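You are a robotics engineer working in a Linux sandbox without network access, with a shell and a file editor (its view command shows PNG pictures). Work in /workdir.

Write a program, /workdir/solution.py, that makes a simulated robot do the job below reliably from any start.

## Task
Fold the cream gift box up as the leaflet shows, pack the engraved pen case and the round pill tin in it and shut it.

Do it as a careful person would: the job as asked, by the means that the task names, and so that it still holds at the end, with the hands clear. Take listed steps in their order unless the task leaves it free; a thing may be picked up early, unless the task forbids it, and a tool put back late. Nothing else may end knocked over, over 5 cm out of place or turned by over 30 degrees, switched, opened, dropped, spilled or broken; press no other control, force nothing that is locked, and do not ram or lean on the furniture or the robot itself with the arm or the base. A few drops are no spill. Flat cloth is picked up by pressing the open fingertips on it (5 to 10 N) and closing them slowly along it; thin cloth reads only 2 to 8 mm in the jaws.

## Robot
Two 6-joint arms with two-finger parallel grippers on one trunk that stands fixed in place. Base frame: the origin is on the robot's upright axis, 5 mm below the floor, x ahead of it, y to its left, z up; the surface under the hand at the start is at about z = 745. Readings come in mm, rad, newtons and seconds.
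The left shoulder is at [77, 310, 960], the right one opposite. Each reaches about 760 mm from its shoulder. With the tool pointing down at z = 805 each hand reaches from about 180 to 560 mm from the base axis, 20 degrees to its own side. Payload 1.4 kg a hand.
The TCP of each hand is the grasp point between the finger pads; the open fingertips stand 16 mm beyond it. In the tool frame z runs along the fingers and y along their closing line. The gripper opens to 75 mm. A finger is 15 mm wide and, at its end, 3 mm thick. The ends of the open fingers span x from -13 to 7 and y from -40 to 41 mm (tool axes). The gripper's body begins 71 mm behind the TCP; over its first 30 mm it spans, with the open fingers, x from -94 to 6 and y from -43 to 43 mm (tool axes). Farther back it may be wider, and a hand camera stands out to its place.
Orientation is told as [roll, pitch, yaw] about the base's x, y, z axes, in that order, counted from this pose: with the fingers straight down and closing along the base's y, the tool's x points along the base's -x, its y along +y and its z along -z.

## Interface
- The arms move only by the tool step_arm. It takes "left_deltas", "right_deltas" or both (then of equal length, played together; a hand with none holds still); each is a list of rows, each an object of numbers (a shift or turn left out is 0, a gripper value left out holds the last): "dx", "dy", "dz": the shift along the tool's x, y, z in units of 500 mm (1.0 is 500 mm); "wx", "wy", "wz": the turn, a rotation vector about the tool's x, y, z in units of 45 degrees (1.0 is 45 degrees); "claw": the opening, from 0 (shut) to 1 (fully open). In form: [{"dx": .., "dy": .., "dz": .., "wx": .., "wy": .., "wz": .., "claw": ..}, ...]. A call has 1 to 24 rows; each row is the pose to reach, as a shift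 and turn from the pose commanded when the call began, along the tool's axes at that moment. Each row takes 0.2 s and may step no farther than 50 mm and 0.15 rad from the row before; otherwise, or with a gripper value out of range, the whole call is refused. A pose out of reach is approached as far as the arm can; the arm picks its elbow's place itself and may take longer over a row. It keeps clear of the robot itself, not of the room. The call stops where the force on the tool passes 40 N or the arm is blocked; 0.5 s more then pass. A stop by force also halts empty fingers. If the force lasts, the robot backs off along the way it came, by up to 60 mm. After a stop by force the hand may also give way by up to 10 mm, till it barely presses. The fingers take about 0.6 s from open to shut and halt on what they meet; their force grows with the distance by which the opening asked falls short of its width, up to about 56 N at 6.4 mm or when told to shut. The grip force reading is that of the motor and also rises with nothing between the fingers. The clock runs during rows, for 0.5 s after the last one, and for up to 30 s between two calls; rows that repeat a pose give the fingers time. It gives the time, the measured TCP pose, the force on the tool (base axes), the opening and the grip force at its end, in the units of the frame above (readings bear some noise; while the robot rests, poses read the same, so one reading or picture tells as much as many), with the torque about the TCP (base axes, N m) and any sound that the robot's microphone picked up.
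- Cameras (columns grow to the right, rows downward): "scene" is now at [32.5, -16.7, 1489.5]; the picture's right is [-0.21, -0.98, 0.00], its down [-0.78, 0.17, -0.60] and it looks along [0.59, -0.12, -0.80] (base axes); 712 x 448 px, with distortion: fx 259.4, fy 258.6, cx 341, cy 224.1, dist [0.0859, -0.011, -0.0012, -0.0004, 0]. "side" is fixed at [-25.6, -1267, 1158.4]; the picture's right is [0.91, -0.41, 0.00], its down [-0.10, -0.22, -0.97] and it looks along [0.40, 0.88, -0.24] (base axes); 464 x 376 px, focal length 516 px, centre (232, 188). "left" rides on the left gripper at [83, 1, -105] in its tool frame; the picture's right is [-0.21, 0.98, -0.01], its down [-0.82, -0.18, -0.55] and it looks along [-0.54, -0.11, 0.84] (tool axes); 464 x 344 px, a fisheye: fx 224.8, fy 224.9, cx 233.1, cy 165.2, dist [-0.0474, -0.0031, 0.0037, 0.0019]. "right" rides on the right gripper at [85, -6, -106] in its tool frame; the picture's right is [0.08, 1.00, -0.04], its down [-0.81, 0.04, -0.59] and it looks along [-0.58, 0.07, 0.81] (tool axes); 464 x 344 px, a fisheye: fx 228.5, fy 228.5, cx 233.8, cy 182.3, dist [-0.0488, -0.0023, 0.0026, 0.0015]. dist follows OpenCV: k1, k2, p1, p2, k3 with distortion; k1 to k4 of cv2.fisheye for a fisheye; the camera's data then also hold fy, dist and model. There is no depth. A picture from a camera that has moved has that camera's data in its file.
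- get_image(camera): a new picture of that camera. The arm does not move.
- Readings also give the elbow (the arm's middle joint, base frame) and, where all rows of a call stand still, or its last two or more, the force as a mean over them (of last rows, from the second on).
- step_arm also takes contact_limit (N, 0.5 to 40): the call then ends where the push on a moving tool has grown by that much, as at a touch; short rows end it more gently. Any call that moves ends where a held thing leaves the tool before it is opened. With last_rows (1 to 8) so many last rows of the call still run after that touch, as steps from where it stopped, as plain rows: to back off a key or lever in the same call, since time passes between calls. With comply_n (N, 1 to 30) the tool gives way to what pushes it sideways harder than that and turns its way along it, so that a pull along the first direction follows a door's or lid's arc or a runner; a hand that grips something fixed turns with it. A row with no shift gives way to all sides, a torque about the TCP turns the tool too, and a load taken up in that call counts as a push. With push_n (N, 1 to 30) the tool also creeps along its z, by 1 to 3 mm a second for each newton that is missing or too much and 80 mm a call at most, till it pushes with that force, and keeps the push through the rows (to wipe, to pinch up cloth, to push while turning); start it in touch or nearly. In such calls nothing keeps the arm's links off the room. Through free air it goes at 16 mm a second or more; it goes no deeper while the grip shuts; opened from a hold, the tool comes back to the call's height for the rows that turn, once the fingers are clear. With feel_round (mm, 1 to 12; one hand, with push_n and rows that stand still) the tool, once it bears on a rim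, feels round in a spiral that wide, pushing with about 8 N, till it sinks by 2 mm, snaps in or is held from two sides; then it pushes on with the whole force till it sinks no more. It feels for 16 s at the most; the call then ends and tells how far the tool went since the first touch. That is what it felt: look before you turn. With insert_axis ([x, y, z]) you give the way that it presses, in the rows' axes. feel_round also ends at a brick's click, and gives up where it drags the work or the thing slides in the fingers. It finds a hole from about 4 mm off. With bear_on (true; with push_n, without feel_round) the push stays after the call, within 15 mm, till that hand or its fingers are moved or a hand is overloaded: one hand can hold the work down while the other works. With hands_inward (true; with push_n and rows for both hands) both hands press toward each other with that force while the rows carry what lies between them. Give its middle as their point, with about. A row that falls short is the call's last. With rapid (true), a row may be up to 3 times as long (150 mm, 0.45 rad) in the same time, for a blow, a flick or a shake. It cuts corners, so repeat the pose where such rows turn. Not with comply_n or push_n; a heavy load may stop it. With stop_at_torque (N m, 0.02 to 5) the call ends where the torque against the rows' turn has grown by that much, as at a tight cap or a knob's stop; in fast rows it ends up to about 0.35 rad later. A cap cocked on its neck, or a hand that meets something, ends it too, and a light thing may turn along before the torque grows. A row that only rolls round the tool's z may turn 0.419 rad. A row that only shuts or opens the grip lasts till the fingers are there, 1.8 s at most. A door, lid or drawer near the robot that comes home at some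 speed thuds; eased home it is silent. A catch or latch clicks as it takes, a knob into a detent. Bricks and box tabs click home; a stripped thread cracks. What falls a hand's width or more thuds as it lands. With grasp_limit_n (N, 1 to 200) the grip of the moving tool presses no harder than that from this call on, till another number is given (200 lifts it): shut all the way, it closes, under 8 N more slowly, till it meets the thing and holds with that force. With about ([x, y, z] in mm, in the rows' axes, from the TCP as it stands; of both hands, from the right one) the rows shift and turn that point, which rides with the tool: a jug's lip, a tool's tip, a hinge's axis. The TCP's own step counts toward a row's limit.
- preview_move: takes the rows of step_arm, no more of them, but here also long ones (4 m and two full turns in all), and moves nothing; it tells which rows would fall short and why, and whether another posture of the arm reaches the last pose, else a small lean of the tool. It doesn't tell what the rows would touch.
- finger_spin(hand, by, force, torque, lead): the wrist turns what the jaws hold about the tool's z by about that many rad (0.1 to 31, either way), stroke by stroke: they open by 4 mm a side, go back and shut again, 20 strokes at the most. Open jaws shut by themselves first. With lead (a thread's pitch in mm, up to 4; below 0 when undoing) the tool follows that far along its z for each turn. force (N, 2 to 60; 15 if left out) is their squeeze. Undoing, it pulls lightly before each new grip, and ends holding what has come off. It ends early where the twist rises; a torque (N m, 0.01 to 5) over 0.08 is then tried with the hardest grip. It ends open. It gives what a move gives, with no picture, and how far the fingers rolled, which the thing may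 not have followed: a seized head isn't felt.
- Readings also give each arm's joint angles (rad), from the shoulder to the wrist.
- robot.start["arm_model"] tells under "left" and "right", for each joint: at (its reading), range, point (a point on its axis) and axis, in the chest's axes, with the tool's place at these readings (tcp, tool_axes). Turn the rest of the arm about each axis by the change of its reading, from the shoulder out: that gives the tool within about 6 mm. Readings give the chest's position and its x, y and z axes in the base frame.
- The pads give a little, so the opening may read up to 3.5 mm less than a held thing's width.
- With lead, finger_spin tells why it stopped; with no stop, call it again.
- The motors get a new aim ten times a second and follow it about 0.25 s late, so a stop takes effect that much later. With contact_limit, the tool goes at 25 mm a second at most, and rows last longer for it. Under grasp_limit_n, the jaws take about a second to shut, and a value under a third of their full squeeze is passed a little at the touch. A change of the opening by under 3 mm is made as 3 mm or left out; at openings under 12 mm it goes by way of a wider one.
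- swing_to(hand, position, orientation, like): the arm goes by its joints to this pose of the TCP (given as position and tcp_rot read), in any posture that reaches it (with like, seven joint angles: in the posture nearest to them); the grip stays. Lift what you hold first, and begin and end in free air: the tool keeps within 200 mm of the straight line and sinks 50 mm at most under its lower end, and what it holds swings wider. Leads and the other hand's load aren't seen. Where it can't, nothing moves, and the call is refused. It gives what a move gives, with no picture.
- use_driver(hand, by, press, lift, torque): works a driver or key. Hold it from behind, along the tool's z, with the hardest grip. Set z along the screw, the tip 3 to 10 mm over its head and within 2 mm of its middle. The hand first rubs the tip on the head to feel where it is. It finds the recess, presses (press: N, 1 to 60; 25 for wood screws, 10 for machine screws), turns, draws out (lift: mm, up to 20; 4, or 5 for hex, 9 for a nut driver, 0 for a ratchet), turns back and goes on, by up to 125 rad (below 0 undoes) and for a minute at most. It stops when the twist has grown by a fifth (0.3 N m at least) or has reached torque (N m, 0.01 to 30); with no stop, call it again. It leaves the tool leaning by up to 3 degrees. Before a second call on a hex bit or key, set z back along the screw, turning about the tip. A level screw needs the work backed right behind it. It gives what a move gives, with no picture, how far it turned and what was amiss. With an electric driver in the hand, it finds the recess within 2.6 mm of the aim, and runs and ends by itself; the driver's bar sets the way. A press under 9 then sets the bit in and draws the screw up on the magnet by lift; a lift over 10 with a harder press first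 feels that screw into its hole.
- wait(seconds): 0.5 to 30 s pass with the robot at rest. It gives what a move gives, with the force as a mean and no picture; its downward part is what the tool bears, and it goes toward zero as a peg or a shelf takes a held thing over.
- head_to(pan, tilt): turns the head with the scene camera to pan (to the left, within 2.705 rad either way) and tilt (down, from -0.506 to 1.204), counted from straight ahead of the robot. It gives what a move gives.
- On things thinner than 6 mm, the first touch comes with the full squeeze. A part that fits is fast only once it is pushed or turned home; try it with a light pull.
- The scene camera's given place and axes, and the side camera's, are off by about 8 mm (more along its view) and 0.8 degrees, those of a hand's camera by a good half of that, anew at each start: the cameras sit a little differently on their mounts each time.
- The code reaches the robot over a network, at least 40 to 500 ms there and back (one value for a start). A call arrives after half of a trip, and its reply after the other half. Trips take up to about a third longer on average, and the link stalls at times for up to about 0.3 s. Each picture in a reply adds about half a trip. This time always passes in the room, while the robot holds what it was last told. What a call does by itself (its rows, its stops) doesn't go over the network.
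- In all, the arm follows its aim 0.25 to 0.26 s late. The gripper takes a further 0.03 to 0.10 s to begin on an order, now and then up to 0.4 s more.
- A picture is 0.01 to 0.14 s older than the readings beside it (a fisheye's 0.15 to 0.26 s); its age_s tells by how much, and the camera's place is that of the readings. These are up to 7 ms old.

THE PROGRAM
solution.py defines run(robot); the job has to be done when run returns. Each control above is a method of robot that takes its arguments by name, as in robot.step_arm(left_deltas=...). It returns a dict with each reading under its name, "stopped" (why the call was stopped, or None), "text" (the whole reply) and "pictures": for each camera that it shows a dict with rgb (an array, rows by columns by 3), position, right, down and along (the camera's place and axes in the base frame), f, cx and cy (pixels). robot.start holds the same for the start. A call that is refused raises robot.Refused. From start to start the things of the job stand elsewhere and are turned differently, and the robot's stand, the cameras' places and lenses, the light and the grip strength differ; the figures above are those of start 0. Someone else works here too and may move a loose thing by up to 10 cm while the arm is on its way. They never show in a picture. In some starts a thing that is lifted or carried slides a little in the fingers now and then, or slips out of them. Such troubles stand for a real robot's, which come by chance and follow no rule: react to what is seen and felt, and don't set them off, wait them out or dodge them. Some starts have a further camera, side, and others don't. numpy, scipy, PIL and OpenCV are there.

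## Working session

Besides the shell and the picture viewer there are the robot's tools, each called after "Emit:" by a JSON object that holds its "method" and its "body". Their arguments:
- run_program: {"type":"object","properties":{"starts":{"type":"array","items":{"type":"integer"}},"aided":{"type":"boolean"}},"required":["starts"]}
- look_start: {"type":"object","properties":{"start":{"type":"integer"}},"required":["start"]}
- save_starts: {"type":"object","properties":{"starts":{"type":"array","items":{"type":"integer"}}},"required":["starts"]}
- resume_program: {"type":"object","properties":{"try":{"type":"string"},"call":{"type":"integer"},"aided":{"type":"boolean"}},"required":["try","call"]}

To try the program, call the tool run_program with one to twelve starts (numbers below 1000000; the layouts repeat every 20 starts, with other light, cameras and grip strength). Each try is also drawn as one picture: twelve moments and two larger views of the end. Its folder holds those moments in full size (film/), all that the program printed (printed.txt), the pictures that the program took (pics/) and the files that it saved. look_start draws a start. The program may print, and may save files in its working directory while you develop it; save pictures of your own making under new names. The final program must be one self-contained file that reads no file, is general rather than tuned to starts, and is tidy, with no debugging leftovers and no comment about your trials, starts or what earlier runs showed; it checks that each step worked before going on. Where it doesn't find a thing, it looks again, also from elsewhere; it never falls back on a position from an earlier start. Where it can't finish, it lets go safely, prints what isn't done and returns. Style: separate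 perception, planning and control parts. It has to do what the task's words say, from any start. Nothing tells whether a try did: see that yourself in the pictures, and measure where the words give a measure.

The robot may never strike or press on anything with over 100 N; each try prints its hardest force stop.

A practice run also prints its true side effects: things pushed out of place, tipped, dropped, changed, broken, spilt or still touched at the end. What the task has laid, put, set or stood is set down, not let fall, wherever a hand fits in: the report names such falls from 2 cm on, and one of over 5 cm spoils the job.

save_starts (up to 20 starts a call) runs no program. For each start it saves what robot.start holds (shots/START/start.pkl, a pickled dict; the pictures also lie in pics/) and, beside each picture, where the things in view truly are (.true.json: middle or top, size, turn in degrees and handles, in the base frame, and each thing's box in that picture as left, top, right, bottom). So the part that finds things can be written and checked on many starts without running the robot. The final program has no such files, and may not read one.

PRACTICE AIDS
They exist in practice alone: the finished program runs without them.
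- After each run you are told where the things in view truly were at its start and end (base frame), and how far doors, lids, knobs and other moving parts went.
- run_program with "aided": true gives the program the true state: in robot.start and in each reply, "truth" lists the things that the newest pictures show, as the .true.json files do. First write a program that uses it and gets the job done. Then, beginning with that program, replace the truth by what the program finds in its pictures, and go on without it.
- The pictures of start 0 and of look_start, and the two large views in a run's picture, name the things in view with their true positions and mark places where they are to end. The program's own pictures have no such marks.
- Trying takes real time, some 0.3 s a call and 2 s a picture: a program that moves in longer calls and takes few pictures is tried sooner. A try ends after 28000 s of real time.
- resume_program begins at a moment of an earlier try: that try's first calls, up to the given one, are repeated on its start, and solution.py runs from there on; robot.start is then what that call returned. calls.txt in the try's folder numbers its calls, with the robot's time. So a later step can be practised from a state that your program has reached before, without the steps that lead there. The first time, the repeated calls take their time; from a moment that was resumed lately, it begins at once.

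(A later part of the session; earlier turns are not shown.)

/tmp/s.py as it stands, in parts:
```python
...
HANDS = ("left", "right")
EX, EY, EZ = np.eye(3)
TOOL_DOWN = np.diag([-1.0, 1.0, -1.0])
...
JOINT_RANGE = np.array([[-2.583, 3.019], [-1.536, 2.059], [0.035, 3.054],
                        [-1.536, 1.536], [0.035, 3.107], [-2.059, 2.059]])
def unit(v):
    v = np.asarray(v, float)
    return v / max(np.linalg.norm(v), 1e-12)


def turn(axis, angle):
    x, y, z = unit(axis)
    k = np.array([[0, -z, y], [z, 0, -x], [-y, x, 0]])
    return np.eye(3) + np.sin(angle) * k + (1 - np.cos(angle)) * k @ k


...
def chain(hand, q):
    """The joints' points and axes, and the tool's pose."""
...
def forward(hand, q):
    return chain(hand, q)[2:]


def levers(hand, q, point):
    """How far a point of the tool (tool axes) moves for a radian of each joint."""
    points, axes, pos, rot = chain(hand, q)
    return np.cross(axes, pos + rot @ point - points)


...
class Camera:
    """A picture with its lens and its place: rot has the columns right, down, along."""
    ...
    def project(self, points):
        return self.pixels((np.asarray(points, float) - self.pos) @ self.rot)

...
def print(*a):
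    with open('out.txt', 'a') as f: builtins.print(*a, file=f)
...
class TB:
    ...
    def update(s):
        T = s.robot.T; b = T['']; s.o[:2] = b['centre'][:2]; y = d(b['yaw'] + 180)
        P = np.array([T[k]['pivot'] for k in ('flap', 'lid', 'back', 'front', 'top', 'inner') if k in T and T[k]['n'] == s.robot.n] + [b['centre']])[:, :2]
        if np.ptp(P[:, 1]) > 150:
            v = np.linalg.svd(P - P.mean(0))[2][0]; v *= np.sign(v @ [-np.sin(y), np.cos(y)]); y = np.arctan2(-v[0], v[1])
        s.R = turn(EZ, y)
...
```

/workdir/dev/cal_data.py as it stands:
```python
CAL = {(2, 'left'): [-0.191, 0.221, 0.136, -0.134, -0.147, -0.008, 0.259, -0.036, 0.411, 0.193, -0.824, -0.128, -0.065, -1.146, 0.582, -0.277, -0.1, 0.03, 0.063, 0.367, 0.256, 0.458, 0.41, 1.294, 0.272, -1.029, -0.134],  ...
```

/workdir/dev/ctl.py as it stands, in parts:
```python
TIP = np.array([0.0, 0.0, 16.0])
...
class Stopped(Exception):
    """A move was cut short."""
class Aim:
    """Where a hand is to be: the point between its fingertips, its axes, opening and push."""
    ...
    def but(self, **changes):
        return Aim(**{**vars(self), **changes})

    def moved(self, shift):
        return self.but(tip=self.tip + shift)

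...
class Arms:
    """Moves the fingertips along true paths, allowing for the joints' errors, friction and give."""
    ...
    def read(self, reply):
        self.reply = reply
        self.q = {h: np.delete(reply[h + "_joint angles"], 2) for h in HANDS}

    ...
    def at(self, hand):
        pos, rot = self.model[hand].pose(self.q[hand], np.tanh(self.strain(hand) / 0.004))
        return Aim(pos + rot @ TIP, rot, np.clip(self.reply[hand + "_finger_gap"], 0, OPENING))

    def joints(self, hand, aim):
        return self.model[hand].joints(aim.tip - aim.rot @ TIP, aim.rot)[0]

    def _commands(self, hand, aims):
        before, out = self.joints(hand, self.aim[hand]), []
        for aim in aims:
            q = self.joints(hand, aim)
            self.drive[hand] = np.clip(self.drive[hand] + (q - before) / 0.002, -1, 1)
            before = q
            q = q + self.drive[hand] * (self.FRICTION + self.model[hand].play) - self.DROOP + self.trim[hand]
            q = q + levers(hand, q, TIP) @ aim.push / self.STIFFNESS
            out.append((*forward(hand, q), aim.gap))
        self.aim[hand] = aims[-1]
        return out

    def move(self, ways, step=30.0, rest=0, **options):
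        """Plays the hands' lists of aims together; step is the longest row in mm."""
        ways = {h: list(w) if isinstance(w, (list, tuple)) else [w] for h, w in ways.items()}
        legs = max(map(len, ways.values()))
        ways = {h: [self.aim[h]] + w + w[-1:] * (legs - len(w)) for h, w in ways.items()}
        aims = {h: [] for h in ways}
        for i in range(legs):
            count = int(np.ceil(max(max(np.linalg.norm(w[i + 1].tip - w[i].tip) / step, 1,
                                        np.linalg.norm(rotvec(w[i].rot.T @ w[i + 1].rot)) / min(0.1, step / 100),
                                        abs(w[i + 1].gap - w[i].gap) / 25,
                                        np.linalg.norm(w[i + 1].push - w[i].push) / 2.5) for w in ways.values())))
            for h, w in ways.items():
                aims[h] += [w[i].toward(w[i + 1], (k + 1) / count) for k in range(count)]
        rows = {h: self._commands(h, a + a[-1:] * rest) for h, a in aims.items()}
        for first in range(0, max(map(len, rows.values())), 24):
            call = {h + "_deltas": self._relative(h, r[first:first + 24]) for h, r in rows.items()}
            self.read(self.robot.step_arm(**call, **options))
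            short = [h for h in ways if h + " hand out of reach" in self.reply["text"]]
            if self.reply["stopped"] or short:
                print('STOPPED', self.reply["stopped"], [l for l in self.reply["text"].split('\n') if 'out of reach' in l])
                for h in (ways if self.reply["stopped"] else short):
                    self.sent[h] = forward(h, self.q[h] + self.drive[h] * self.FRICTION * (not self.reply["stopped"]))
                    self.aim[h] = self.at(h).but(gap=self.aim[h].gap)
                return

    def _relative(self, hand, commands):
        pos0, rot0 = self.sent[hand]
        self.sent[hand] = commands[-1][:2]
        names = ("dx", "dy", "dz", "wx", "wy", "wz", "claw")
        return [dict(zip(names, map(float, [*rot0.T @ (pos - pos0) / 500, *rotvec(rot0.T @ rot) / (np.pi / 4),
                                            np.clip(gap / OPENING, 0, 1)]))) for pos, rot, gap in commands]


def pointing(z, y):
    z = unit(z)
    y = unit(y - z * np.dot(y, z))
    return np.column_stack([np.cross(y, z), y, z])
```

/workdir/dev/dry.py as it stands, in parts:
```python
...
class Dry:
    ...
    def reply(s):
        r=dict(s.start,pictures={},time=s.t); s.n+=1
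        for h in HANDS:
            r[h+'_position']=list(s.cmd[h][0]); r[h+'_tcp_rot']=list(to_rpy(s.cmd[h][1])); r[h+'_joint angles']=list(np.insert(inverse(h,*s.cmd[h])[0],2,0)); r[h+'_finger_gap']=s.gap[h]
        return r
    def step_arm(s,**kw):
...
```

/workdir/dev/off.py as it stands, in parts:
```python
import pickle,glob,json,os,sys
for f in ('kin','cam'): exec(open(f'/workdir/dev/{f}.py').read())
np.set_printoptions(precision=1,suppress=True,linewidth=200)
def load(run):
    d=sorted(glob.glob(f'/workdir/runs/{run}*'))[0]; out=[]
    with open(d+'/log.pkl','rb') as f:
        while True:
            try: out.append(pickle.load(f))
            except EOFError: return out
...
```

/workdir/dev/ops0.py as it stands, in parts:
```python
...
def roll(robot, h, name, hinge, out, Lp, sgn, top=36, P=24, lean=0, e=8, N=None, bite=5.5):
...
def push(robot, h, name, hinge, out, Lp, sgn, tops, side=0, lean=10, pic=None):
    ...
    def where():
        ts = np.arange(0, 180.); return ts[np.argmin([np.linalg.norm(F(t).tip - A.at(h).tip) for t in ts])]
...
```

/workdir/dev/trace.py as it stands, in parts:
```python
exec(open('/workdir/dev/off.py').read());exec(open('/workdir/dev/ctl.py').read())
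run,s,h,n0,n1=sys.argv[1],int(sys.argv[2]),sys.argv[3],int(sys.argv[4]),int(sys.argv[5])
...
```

View /tmp/a.png

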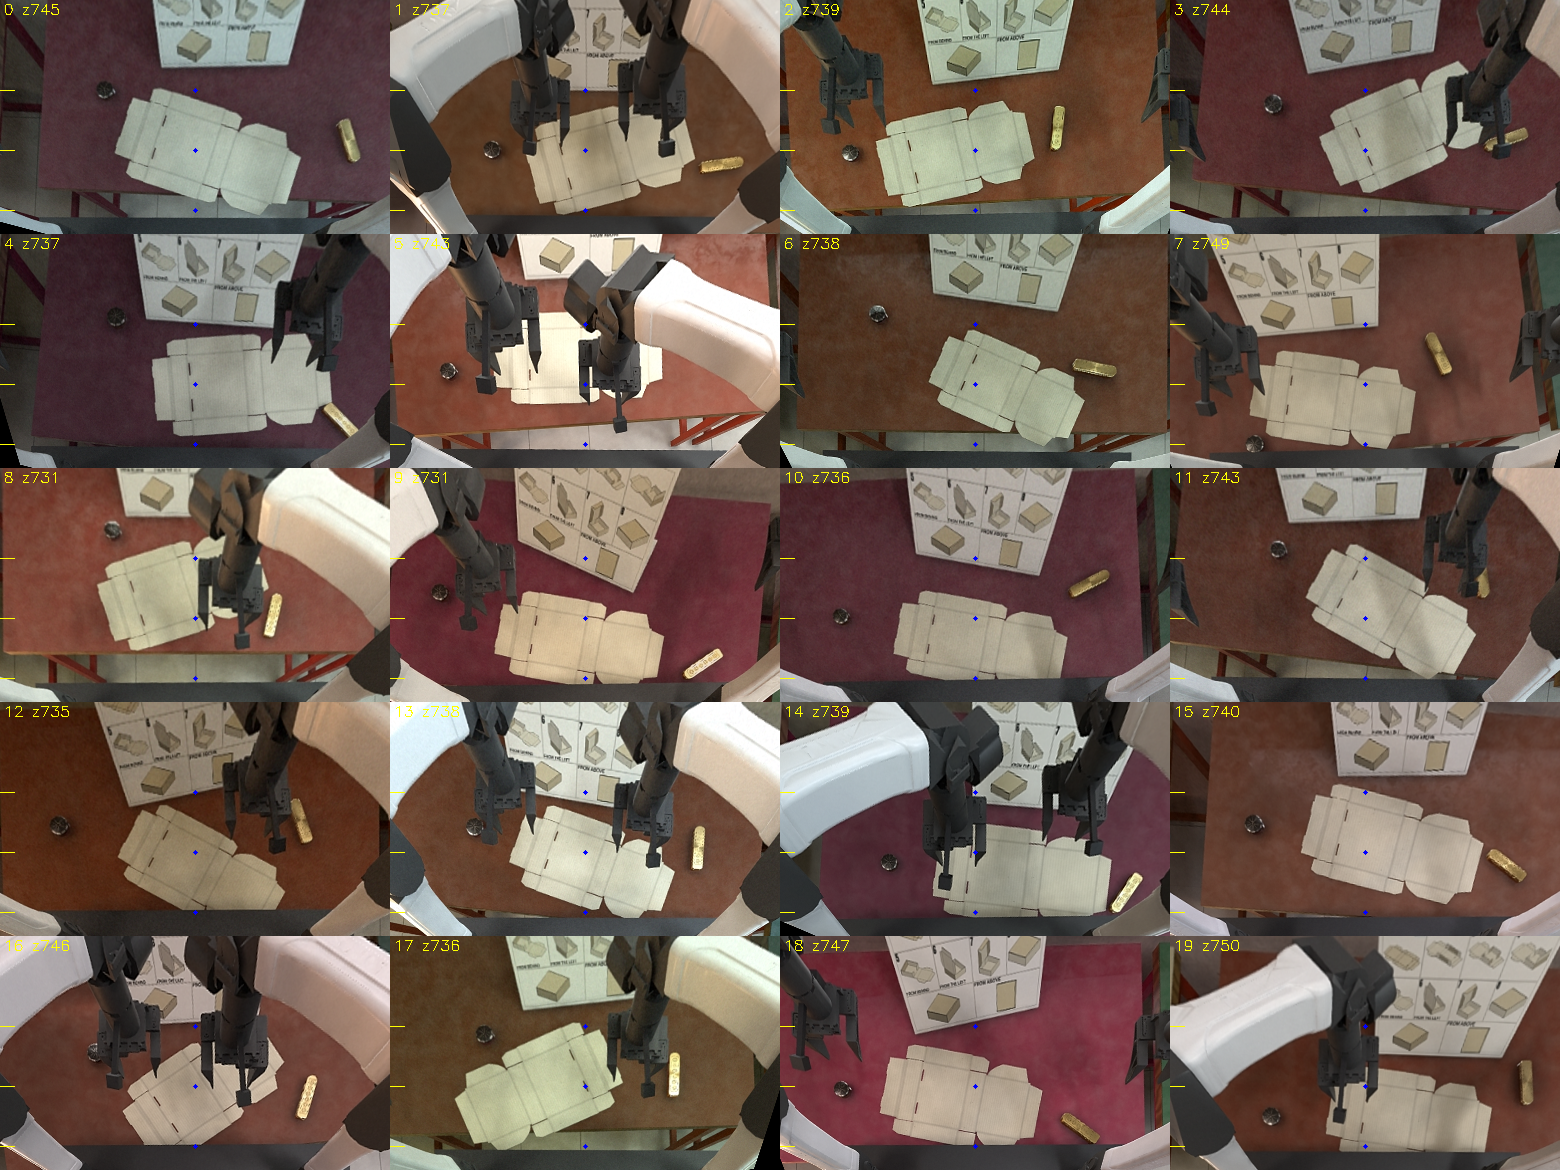

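```bash
cd /workdir && cat > dev/shape.py <<'E'


def beads(start, end, count, radius):
    return np.column_stack([np.linspace(start, end, count), np.full(count, float(radius))])


def finger_balls(side):
    rows = []
    for depth, count in ((3, 2), (14, 3), (28, 4), (45, 4), (65, 4)):
        half = 1.5 + 0.115 * depth
        rows.append(beads([7 - half, side * half, 16 - depth], [half - 8 - 1.05 * depth, side * half, 16 - depth], count, half))
    return np.vstack(rows)


FINGER_BALLS = np.vstack([finger_balls(1), finger_balls(-1)])
FINGERS = len(FINGER_BALLS)
HAND_BALLS = np.vstack([beads([x, -29, -86], [x, 29, -86], 3, 19) for x in (-8, -44, -80)]
                       + [beads([-44, 0, -120], [-44, 0, -180], 3, 34), beads([0, 0, -150], [62, 0, -120], 4, 10),
                          [[88, 0, -112, 21]]])


def hand_balls(pos, rot, gap):
    balls = np.vstack([FINGER_BALLS, HAND_BALLS])
    balls[:FINGERS, 1] += np.sign(balls[:FINGERS, 1]) * gap / 2
    balls[:, :3] = pos + balls[:, :3] @ rot.T
    return balls


def arm_balls(hand, q, gap):
    """The arm's shape as balls (x, y, z, radius), the fingers first."""
    points, axes, pos, rot = chain(hand, q)
    shoulder, elbow, cuff, wrist = points[1:5]
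    knee = elbow + turn(axes[1], q[1] + q[2] - np.pi / 2) @ [0, 0, 60]
    motor = wrist + axes[4] * (45 if hand == "left" else -45)
    return np.vstack([hand_balls(pos, rot, gap), beads(motor, cuff, 3, 38), beads(cuff, knee, 7, 34),
                      beads(elbow, (elbow + shoulder) / 2, 3, 48)])


CARD = 3.2
STRIP = 2 * CARD


class Panel:
    """A flat part of the blank. Its axes: x away from its crease, y along it, z to the box's inside."""

    def __init__(self, parent, hinge, out, outline):
        self.parent = parent
        self.hinge = np.array([*hinge, 0.0])
        self.axes = np.column_stack([[*out, 0], np.cross(EZ, [*out, 0]), EZ]).astype(float)
        outline = (np.array(outline, float) - hinge) @ self.axes[:2, :2]
        middle = outline - outline.mean(0)
        self.outline = outline[np.argsort(np.arctan2(middle[:, 1], middle[:, 0]))]
        self.length = self.outline[:, 0].max()


def cut_panels(width, depth, height):
    """The blank's panels, with x across the box and y toward its front wall."""
    a, b, h = width / 2, depth / 2, height
    lid, flap, rim, wing = -b - h, -b - h - depth + 10, b + h + STRIP, a - 4.3
    ear, ear_end, tall = b - 3.3, b - 3 + 0.313 * width, a + h - 1.5

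    def both(*points):
        return [(s * x, y) for x, y in points for s in (1, -1)]

    panels = {"base": Panel(None, (0, 0), (1, 0), both((a, b), (a, -b))),
              "front": Panel("base", (0, b), (0, 1), both((a, b), (a, b + h))),
              "top": Panel("front", (0, b + h), (0, 1), both((a - 3, b + h), (a - 3, rim))),
              "inner": Panel("top", (0, rim), (0, 1), both((a - 3, rim), (a - 5, rim + h - 0.4))),
              "back": Panel("base", (0, -b), (0, -1), both((a - 2, -b), (a - 2, lid))),
              "lid": Panel("back", (0, lid), (0, -1), both((wing, lid), (wing, flap))),
              "flap": Panel("lid", (0, flap), (0, -1), both((a - 10, flap), (a - 21.5, flap - h + 9)))}
    for s, mark in ((1, "+"), (-1, "-")):
        for name, parent, hinge, out, outline in (
                ("side", "base", (a, 0), (1, 0), [(a, ear), (a + h, ear), (a + h, -ear), (a, -ear)]),
                ("front ear", "side" + mark, (a + h / 2, ear), (0, 1),
                 [(a + 3, ear), (a + 3, ear_end), (tall - 10, ear_end), (tall, ear_end - 20), (tall, ear)]),
                ("back ear", "side" + mark, (a + h / 2, -ear), (0, -1),
                 [(a + 3, -ear), (a + 3, lid - 2), (tall - 10, lid - 2), (tall, lid + 19), (tall, -ear)]),
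                ("wing", "lid", (wing, (lid + flap) / 2), (1, 0),
                 [(wing, lid - 3), (wing + 19, lid - 15), (wing + h - 8.5, lid - 47), (wing + h - 8.5, flap + 23),
                  (wing, flap + 7.5)])):
            panels[name + mark] = Panel(parent, *(np.multiply(p, (s, 1)) for p in (hinge, out, outline)))
    return panels


class Box:
    """The blank: its size, where its base lies, and each crease's angle in degrees."""

    def __init__(self, size, origin, yaw, angles=None, panels=None):
        self.size, self.origin, self.yaw = np.array(size, float), np.array(origin, float), yaw
        self.rot = turn(EZ, yaw)
        self.panels = panels or cut_panels(*size)
        self.angles = {**dict.fromkeys(self.panels, 0.0), **(angles or {})}
        self.frames = {"base": (self.origin + EZ * CARD / 2, self.rot)}

    def folded(self, angles):
        return Box(self.size, self.origin, self.yaw, {**self.angles, **angles}, self.panels)

    def placed(self, origin, yaw):
        return Box(self.size, origin, yaw, self.angles, self.panels)

    def frame(self, name):
        if name not in self.frames:
            panel = self.panels[name]
            parent = self.panels[panel.parent]
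            origin, rot = self.frame(panel.parent)
            flat = rot @ parent.axes.T
            self.frames[name] = (origin + flat @ (panel.hinge - parent.hinge),
                                 flat @ panel.axes @ turn(EY, -np.radians(self.angles[name])))
        return self.frames[name]

    def point(self, name, local):
        origin, rot = self.frame(name)
        return origin + np.asarray(local, float) @ rot.T

    def corners(self, name):
        outline = self.panels[name].outline
        return self.point(name, np.column_stack([outline, np.zeros(len(outline))]))

    def distance(self, name, points):
        origin, rot = self.frame(name)
        return plate_distance((points - origin) @ rot, self.panels[name].outline) - CARD / 2


def beyond(flat, outline):
    """How far points lie outside a convex, anticlockwise outline (below 0 inside)."""
    edges = np.roll(outline, -1, 0) - outline
    normals = edges[:, ::-1] * [1, -1] / np.linalg.norm(edges, axis=1)[:, None]
    return (flat @ normals.T - (outline * normals).sum(1)).max(-1)


def plate_distance(local, outline):
    return np.hypot(np.maximum(beyond(local[..., :2], outline), 0), local[..., 2])
E
sed -i "s/for f in ('kin','cam')/for f in ('kin','cam','shape')/" dev/off.py
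cat > /tmp/ov.py <<'E'
exec(open('/workdir/dev/off.py').read())
ims=[]
def draw(c,r,sc,crop):
    im=cv2.resize(c.rgb[...,::-1].copy(),None,fx=sc,fy=sc,interpolation=cv2.INTER_CUBIC); im=(255*(im/255)**.7).astype(np.uint8)
    for h in HANDS:
        m=np.zeros(im.shape[:2],np.uint8)
        for b in arm_balls(h,np.delete(r[h+'_joint angles'],2),r[h+'_finger_gap']):
            v=unit(b[:3]-c.pos); e1=unit(np.cross(v,EX)); e2=np.cross(v,e1); t=np.linspace(0,6.28,16)[:,None]
            cv2.fillConvexPoly(m,((c.project(b[:3]+b[3]*(np.cos(t)*e1+np.sin(t)*e2))+.5)*sc).astype(np.int32),1)
        cv2.drawContours(im,cv2.findContours(m,cv2.RETR_LIST,cv2.CHAIN_APPROX_NONE)[0],-1,(0,255,0),1)
    return im[crop[1]:crop[1]+500,crop[0]:crop[0]+760]
L=load('015')
for i,e in enumerate(L):
    if e[1]=='get_image' and e[2]['camera']=='scene': ims.append(draw(Camera(e[3]['pictures']['scene']),L[i-1][3],2,(250,0)))
for s,cam,crop in ((5,'scene',(300,0)),(1,'side',(50,0)),(16,'side',(50,0))):
    st=pickle.load(open(f'/workdir/shots/{s}/start.pkl','rb')); ims.append(draw(Camera(st['pictures'][cam]),st,2,crop))
cv2.imwrite('/tmp/a.png',np.vstack([np.hstack(ims[:2]),np.hstack(ims[2:])]))
E
python3 /tmp/ov.py
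```

```text
(no output)
```

View /tmp/a.png

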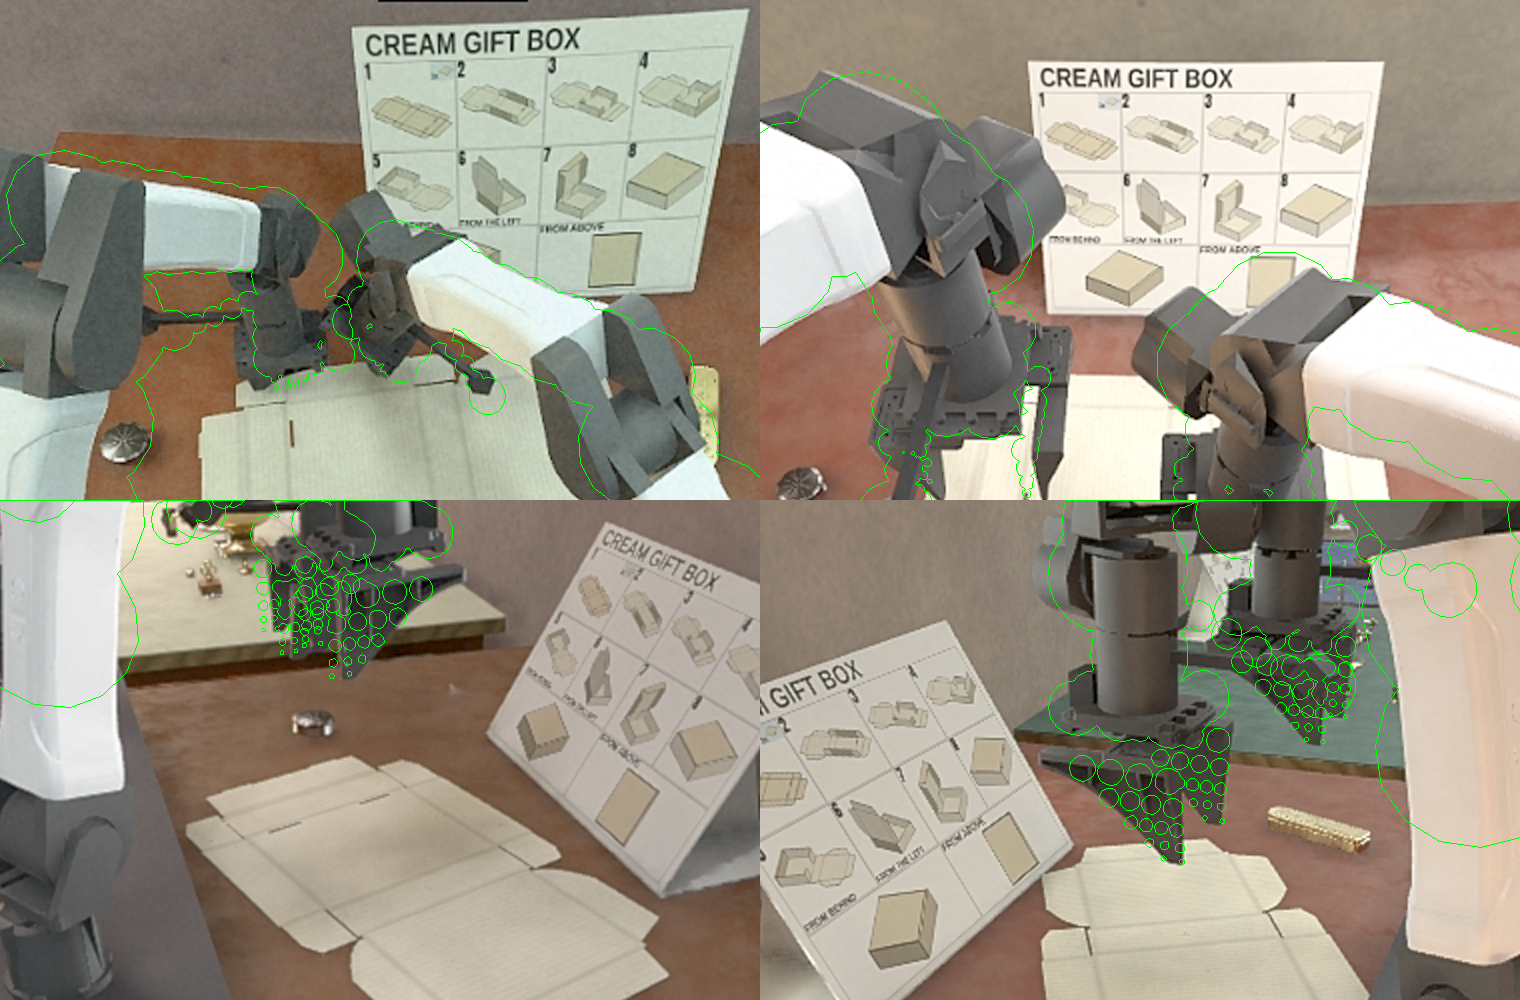

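```bash
cd /workdir && python3 - <<'E'
s=open('dev/shape.py').read()
s=s.replace("    return np.vstack(rows)\n","    return np.vstack(rows + [[[-92, side * 9, -56, 10]]])\n")
s=s.replace("(45 if hand == \"left\" else -45)","(55 if hand == \"left\" else -55)").replace("beads(cuff, knee, 7, 34)","beads(cuff, knee, 7, 32)")
open('dev/shape.py','w').write(s)
s=open('dev/ctl.py').read()
a=s.index("        rows = {h: self._commands"); b=s.index("    def _relative")
s=s[:a]+'''        self.play({h: a + a[-1:] * rest for h, a in aims.items()}, **options)

    def travel(self, routes):
        """Moves the hands through free air along lists of joint angles, with an opening each."""
        aims = {h: [] for h in routes}
        for h, (route, gap) in routes.items():
            for q0, q1 in zip(route, route[1:]):
                count = int(max(np.abs(q1 - q0)[:3].sum() / 0.085, np.abs(q1 - q0).sum() / 0.14)) + 1
                aims[h] += [self.aim_at(h, q, gap) for q in np.linspace(q0, q1, count + 1)[1:]]
        count = max(map(len, aims.values()))
        self.play({h: [a[min((k + 1) * len(a) // count, len(a) - 1)] for k in range(-1, count)] for h, a in aims.items()})

    def play(self, aims, **options):
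        rows = {h: self._commands(h, a) for h, a in aims.items()}
        for first in range(0, max(map(len, rows.values())), 24):
            call = {h + "_deltas": self._relative(h, r[first:first + 24]) for h, r in rows.items()}
            self.read(self.robot.step_arm(**call, **options))
            short = [h for h in rows if h + " hand out of reach" in self.reply["text"]]
            if self.reply["stopped"] or short:
                for h in rows:
                    if self.reply["stopped"] or h in short:
                        self.sent[h] = forward(h, self.q[h] + self.drive[h] * self.FRICTION * (not self.reply["stopped"]))
                    self.aim[h] = self.at(h).but(gap=self.aim[h].gap)
                raise Stopped(self.reply["stopped"] or [l for l in self.reply["text"].split('\\n') if 'out of reach' in l])

'''+s[b:]
s=s.replace('''    def _commands(''','''    def aim_at(self, hand, q, gap):
        pos, rot = self.model[hand].pose(q)
        return Aim(pos + rot @ TIP, rot, gap)

    def _commands(''')
open('dev/ctl.py','w').write(s)
E
cat > dev/plan.py <<'E'


from itertools import product
ENOUGH = 25.0
READY = np.array([-0.3, 0.05, 1.25, 1.25, 1.57, 0.0])


def other(hand):
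    return HANDS[hand == "left"]


def tilt(axis, degrees):
    return turn(axis, np.radians(degrees))


class Stroke:
    """A way for one hand: key aims with the box's shape at each, and the panels it may touch."""

    def __init__(self, hand, keys, touch=(), cost=0.0, **details):
        self.hand, self.keys, self.touch, self.cost = hand, keys, touch, cost
        self.aims = [aim for aim, _ in keys]
        self.margin, self.balls = -np.inf, None
        vars(self).update(details)


class Planner:
    """Picks the ways that keep the arms within their ranges and clear of everything."""

    DECK_EDGE, DECK_MIDDLE, DECK_HALF = 170.0, 822.0, 33.0

    def __init__(self, arms):
        self.arms = arms
        self.leaflet = None
        self.things = {}

    def room(self, balls, box, touch=()):
        p, r = balls[:, :3], balls[:, 3]
        deck = np.hypot(np.maximum(p[:, 0] - self.DECK_EDGE, 0), np.maximum(abs(p[:, 2] - self.DECK_MIDDLE) - self.DECK_HALF, 0))
        gaps = {"deck": (deck - r).min() - 12}
        if self.leaflet is not None:
            origin, rot, outline = self.leaflet
            gaps["leaflet"] = (plate_distance((p - origin) @ rot, outline) - r).min() - 5
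        if box is not None:
            slack = np.where(np.arange(len(r)) < FINGERS, 10.0, 0.0) - r
            gaps["table"] = (p[:, 2] - box.origin[2] + slack)[r > 4].min() * 1.5
            for name in box.panels:
                gaps[name] = (box.distance(name, p) + slack)[FINGERS * (name in touch):].min()
        for name, thing in self.things.items():
            gaps[name] = apart(balls[FINGERS * (name in touch):], thing)
        self.why = min(gaps, key=gaps.get)
        return min(gaps.values())

    def reach(self, hand, aim):
        q, spare = self.arms.model[hand].joints(aim.tip - aim.rot @ TIP, aim.rot)
        sent = q + levers(hand, q, TIP) @ aim.push / Arms.STIFFNESS if aim.push.any() else q
        play = min((np.minimum(q, sent) - JOINT_RANGE[:, 0]).min(), (JOINT_RANGE[:, 1] - np.maximum(q, sent)).min())
        return q, sent, min((play - 0.03) * 200, (spare - 3) * 1.5)

    def rate(self, stroke, floor=0.0):
        poses, margin, shapes = [], ENOUGH, []
        for aim in stroke.aims:
            poses.append(self.reach(stroke.hand, aim))
            margin = min(margin, poses[-1][2]); stroke.why = 'reach'
            if margin < floor:
                return False
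        for (aim, box), (q, sent, _) in zip(stroke.keys, poses):
            shapes.append(arm_balls(stroke.hand, q, aim.gap))
            m = self.room(shapes[-1], box, stroke.touch)
            if m < margin: margin, stroke.why = m, self.why
            if sent is not q:
                shapes.append(arm_balls(stroke.hand, sent, aim.gap))
                m = self.room(shapes[-1], None) + 5
                if m < margin: margin, stroke.why = m, 'sent ' + self.why
            if margin < floor:
                return False
        stroke.margin, stroke.balls = margin, np.vstack(shapes)
        stroke.balls = stroke.balls[stroke.balls[:, 3] > 4]
        return True

    def ranked(self, strokes, count=1):
        best = []
        for stroke in sorted(strokes, key=lambda s: s.cost):
            floor = best[-1].margin - best[-1].cost + stroke.cost if len(best) == count else 0.0
            if floor >= ENOUGH:
                break
            if self.rate(stroke, max(floor, 0.0)):
                best = sorted(best + [stroke], key=lambda s: s.cost - s.margin)[:count]
        return best

    def pair(self, works, holds):
        best, score = None, -np.inf
        holds = self.ranked(holds, 60)
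        for work, hold in product(self.ranked(works, 25), holds):
            margin = min(work.margin, hold.margin)
            if work.hand != hold.hand and margin - work.cost - hold.cost > score:
                margin = min(margin, apart(work.balls, hold.balls) - 12)
                if margin > 0 and margin - work.cost - hold.cost > score:
                    best, score = (work, hold, margin), margin - work.cost - hold.cost
        return best

    def route(self, hand, goal, gap, box, blocker):
        """Joint angles from where the hand is to a goal, round the box and the other arm."""
        start = self.arms.joints(hand, self.arms.aim[hand])

        def clear(q):
            balls = arm_balls(hand, q, gap)
            return min(self.room(balls, box), apart(balls, blocker) - 12)

        needed = min(ENOUGH, clear(start) - 2, clear(goal) - 2)

        def free(q0, q1):
            return all(clear(q) >= needed for q in np.linspace(q0, q1, int(np.abs(q1 - q0) @ [16, 16, 12, 8, 7, 4]) + 2))

        if free(start, goal):
            return [start, goal]
        chance = np.random.default_rng(0)
        for spread in np.linspace(0.1, 0.8, 300):
            lift = np.array([0, -1.0, 0, 0, 0, 0]) * spread
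            vias = [np.clip(start + (goal - start) * share + lift + chance.normal(size=6) * spread * 0.7,
                            JOINT_RANGE[:, 0] + 0.3, JOINT_RANGE[:, 1] - 0.1) for share in np.sort(chance.random(2))]
            route = [start, *vias, goal]
            if min(map(clear, vias)) >= needed and all(map(free, route, route[1:])):
                return route
        return None


def apart(one, two):
    square = (one[:, :3] ** 2).sum(1)[:, None] + (two[:, :3] ** 2).sum(1) - 2 * one[:, :3] @ two[:, :3].T
    return (np.sqrt(np.maximum(square, 0)) - one[:, 3:] - two[:, 3]).min()


def holds(shapes, spots, force):
    """Shut fingers pressing on the blank at one of the spots (x, y in the base's axes, and a cost)."""
    box = shapes[0]
    for hand, (x, y, cost), lean, swing, spin in product(HANDS, spots, (25, 45), (0, 35), (0, 1, -1)):
        side = 1 if hand == "left" else -1
        rot = tilt(EZ, side * swing) @ tilt(EX, -side * lean) @ tilt(EZ, 90 * spin) @ TOOL_DOWN
        down = Aim(box.point("base", [x, y, CARD / 2]), rot, 0, -force * EZ)
        above = Aim(down.tip - rot[:, 2] * 30 + EZ * 30, rot)
        yield Stroke(hand, [(above, box)] + [(down, shape) for shape in shapes], flat_panels(shapes), cost)


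def flat_panels(shapes):
    return [name for name in shapes[0].panels if all(s.corners(name)[:, 2].max() < s.origin[2] + 6 for s in shapes)]


def rolls(box, name, wanted):
    """One fingertip beside the crease and one on the panel's edge, rolled about the crease."""
    panel = box.panels[name]
    origin, axes = box.folded({name: 0}).frame(name)
    half = panel.outline[:, 1].max()
    for hand, along, sign, top in product(HANDS, (0, 0.25, -0.25, 0.55, -0.55), (1, -1), range(wanted, 27, -6)):
        if name == "inner" and abs(along) > 0.1:
            continue

        def pose(angle, lift, span, gap, force=0.0, along=along, sign=sign):
            rot = axes @ tilt(EY, -angle)
            foot = origin + axes @ [-9, along * half, CARD / 2 + lift]
            return Aim(foot + rot[:, 0] * span / 2, rot @ pointing(-EZ, sign * EX), gap, -force * axes @ tilt(EY, -angle / 3)[:, 2])

        span = panel.length + 15
        keys = [(pose(-3, 30, span, span), box), (pose(-3, 0, span, span, 24), box),
                (pose(top, 0, span - 9, span - 9, 24), box.folded({name: top})),
                (pose(top - 12, 40, span + 5, span + 5), box.folded({name: top / 2}))]
        yield Stroke(hand, keys, flat_panels([box.folded({name: 0})]), abs(along) * 4 + (wanted - top) / 2, pose=pose, top=top)


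def bearing(box, name, along, face, depth):
    """Where a fingertip is when the finger, whose face runs along `face`, bears on a panel's outside."""
    origin, axes = box.frame(name)
    edge = origin + axes @ [box.panels[name].length, along, -CARD / 2]
    return edge + depth * (face if face @ axes[:, 2] < 0 else -axes[:, 0])


def wall_pushes(box, name, goal):
    """One finger hooks under a lifted panel's edge and pushes it over."""
    axes = box.folded({name: 0}).frame(name)[1]
    start = box.angles[name]
    depth = min(14.0, box.panels[name].length * np.sin(np.radians(start)) - 2.5)
    for hand, along, sign, lean, cant in product(HANDS, (20, -20, 50, -50), (1, -1), (10, 22), (0, 15, -15, 30, -30)):
        rot = axes @ tilt(EY, lean) @ tilt(EX, cant) @ pointing(-EZ, sign * EX)

        def key(angle, force, along=along, sign=sign, lean=lean, rot=rot):
            shape = box.folded({name: angle})
            tip = bearing(shape, name, along, axes @ tilt(EY, lean) @ -EZ, depth) + EZ * 6 * abs(rot[2, 0])
            jam = np.tan(np.radians(np.clip(75 - lean - angle, 0, 45)))
            return Aim(tip - rot[:, 1] * sign * 25, rot, 50, force * shape.frame(name)[1] @ [-jam, 0, 1]), shape

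        ready = key(start, 0)[0].moved(axes[:, 0] * 9)
        clear = key(0.6 * goal - 12, 0)
        keys = [(ready.moved(EZ * 35), box), (ready, box), key(55, 9), key(95, 9), key(goal, 5), clear, (clear[0].moved(EZ * 45), clear[1])]
        yield Stroke(hand, keys, flat_panels([box.folded({name: 0})]), abs(along) / 20 + abs(cant) / 10, key=key)


def pinches(box, name, grips, courses, depth):
    """Shut fingers carry a panel through a course of shapes. A grip is a point, the fingers' way and a cost."""
    for hand, sign, (point, way, cost), (shapes, extra) in product(HANDS, (1, -1), grips, courses):
        local = pointing([*way, 0], sign * EZ)

        def key(shape, gap, back=0.0, point=point, local=local):
            origin, axes = shape.frame(name)
            return Aim(origin + axes @ ([*point, 0] - local[:, 2] * back), axes @ local, gap), shape

        keys = [key(shapes[0], 26, depth + 25), key(shapes[0], 26)] + [key(s, CARD) for s in shapes[1:]] + [key(shapes[-1], 22, depth + 25)]
        yield Stroke(hand, keys, (name, box.panels[name].parent), cost + extra, key=key, shapes=shapes)


def ear_pinches(box, name):
    panel = box.panels[name]
    up = panel.axes[0, 1] * np.sign(panel.hinge[0])
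    top = (panel.outline[:, 1] * up).max()
    grips = [((panel.length - 14, up * (top - 19)), (-np.sin(slant), -up * np.cos(slant)), abs(slant) * 10) for slant in (0, 0.25, 0.5, -0.2)]
    shapes = [box.folded({panel.parent: 87, name: angle}) for angle in (box.angles[name], 45, 90, 134, 80)]
    return pinches(box, name, grips, [(shapes, 0)], 19)
E
cat > /tmp/pl.py <<'E'
exec(open('/workdir/dev/off.py').read())
for f in ('ctl','plan'): exec(open(f'/workdir/dev/{f}.py').read())
import time
class R: start=pickle.load(open('/workdir/shots/2/start.pkl','rb'))
A=Arms(R); P=Planner(A)
def f(r): return '   --    ' if not r else (f"{r[0].hand[0]}{r[0].margin:3.0f}-{r[0].cost:2.0f} {r[0].why[:2]}" if len(r)==1 else f"{r[0].hand[0]}{r[2]:3.0f}-{r[0].cost+r[1].cost:2.0f} {r[0].why[:2]}")
for x,y,yaw in [(x,y,0) for x in (340,370,400,430) for y in (0,60)]+[(370,0,15),(370,0,-15),(340,60,-20),(340,120,-20)]:
    t=time.time(); b=Box((196,175,50),(x,y,740),np.radians(yaw)); o=[]
    for n in ('side+','side-'): o.append(f(P.ranked(rolls(b,n,40))))
    for n in ('side+','side-'):
        c=b.folded({n:15}); s=1 if n[-1]=='+' else -1
        o.append(f(P.pair(wall_pushes(c,n,135),holds([c,c.folded({n:135})],[(s*u,v,0) for u in (0,-30) for v in (-35,35)],22)))); b=b.folded({n:80})
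    for n in ('front ear+','front ear-','back ear+','back ear-'):
        o.append(f(P.pair(ear_pinches(b,n),holds([b],[(0,-200,0),(0,160,0)],10))))
    print(x,y,yaw,*o,round(time.time()-t,1),sep=' | ')
E
python3 /tmp/pl.py
```

```text
340 | 0 | 0 | l 25- 2 re |    --     | l 21- 6 re |    --     | l 25- 0 re | l  7- 5 de | r 25- 0 re | l 11- 0 de | 1.5
340 | 60 | 0 | l 25- 0 re |    --     | l 25- 4 re |    --     | l 25- 0 re | l 11- 0 de | r 25- 0 re | l 11- 0 de | 1.4
370 | 0 | 0 |    --     | l  3- 1 se | l 25- 6 re |    --     | l 25- 0 re | l 14- 2 re | r 25- 0 re | l 19- 0 re | 1.3
370 | 60 | 0 | l 25- 2 re | l  3- 2 se | l 25- 4 re |    --     | l 25- 0 re | l 25- 0 re | r 25- 2 re | l 25- 0 re | 1.3
400 | 0 | 0 |    --     | l 25- 5 re | l 25- 6 re | l 16- 4 de | l 25- 0 re | l 23- 2 re | r 25- 2 re | l 25- 2 re | 2.0
400 | 60 | 0 | l 24- 2 re | l 25- 3 re | l 25- 4 re | l 16- 4 de | l 25- 0 re | l 25- 0 re | r 25- 5 re | l 25- 0 re | 1.9
430 | 0 | 0 |    --     | l 25- 7 re |    --     | l 14- 2 re | l 24- 2 re | l 25- 2 re | r 25- 5 re | l 25- 2 re | 1.7
430 | 60 | 0 | l  3- 2 re | l 24- 4 re |    --     | l  6- 1 re | l 25- 2 re | l 25- 0 re |    --     | l 25- 0 re | 1.8
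370 | 0 | 15 | l 25- 2 re | l 24- 8 se | l 25- 4 re | r 25- 6 re | l 25- 0 re |    --     | r 25- 2 re | r 25- 0 re | 1.3
370 | 0 | -15 | r 25- 2 re | r 24- 8 se | r 25- 4 re | l 25- 6 re | l 25- 2 re | l 25- 0 re | r 25- 0 re |    --     | 1.4
340 | 60 | -20 | l 25- 0 re |    --     | r 25- 6 re | l 15- 6 de | l 25- 0 re | l 25- 0 re | r 25- 0 re |    --     | 1.5
340 | 120 | -20 | l 25- 0 re |    --     | r 25- 4 re | l 15- 6 de | l 25- 0 re | l 25- 0 re | r 25- 0 re |    --     | 1.7
```

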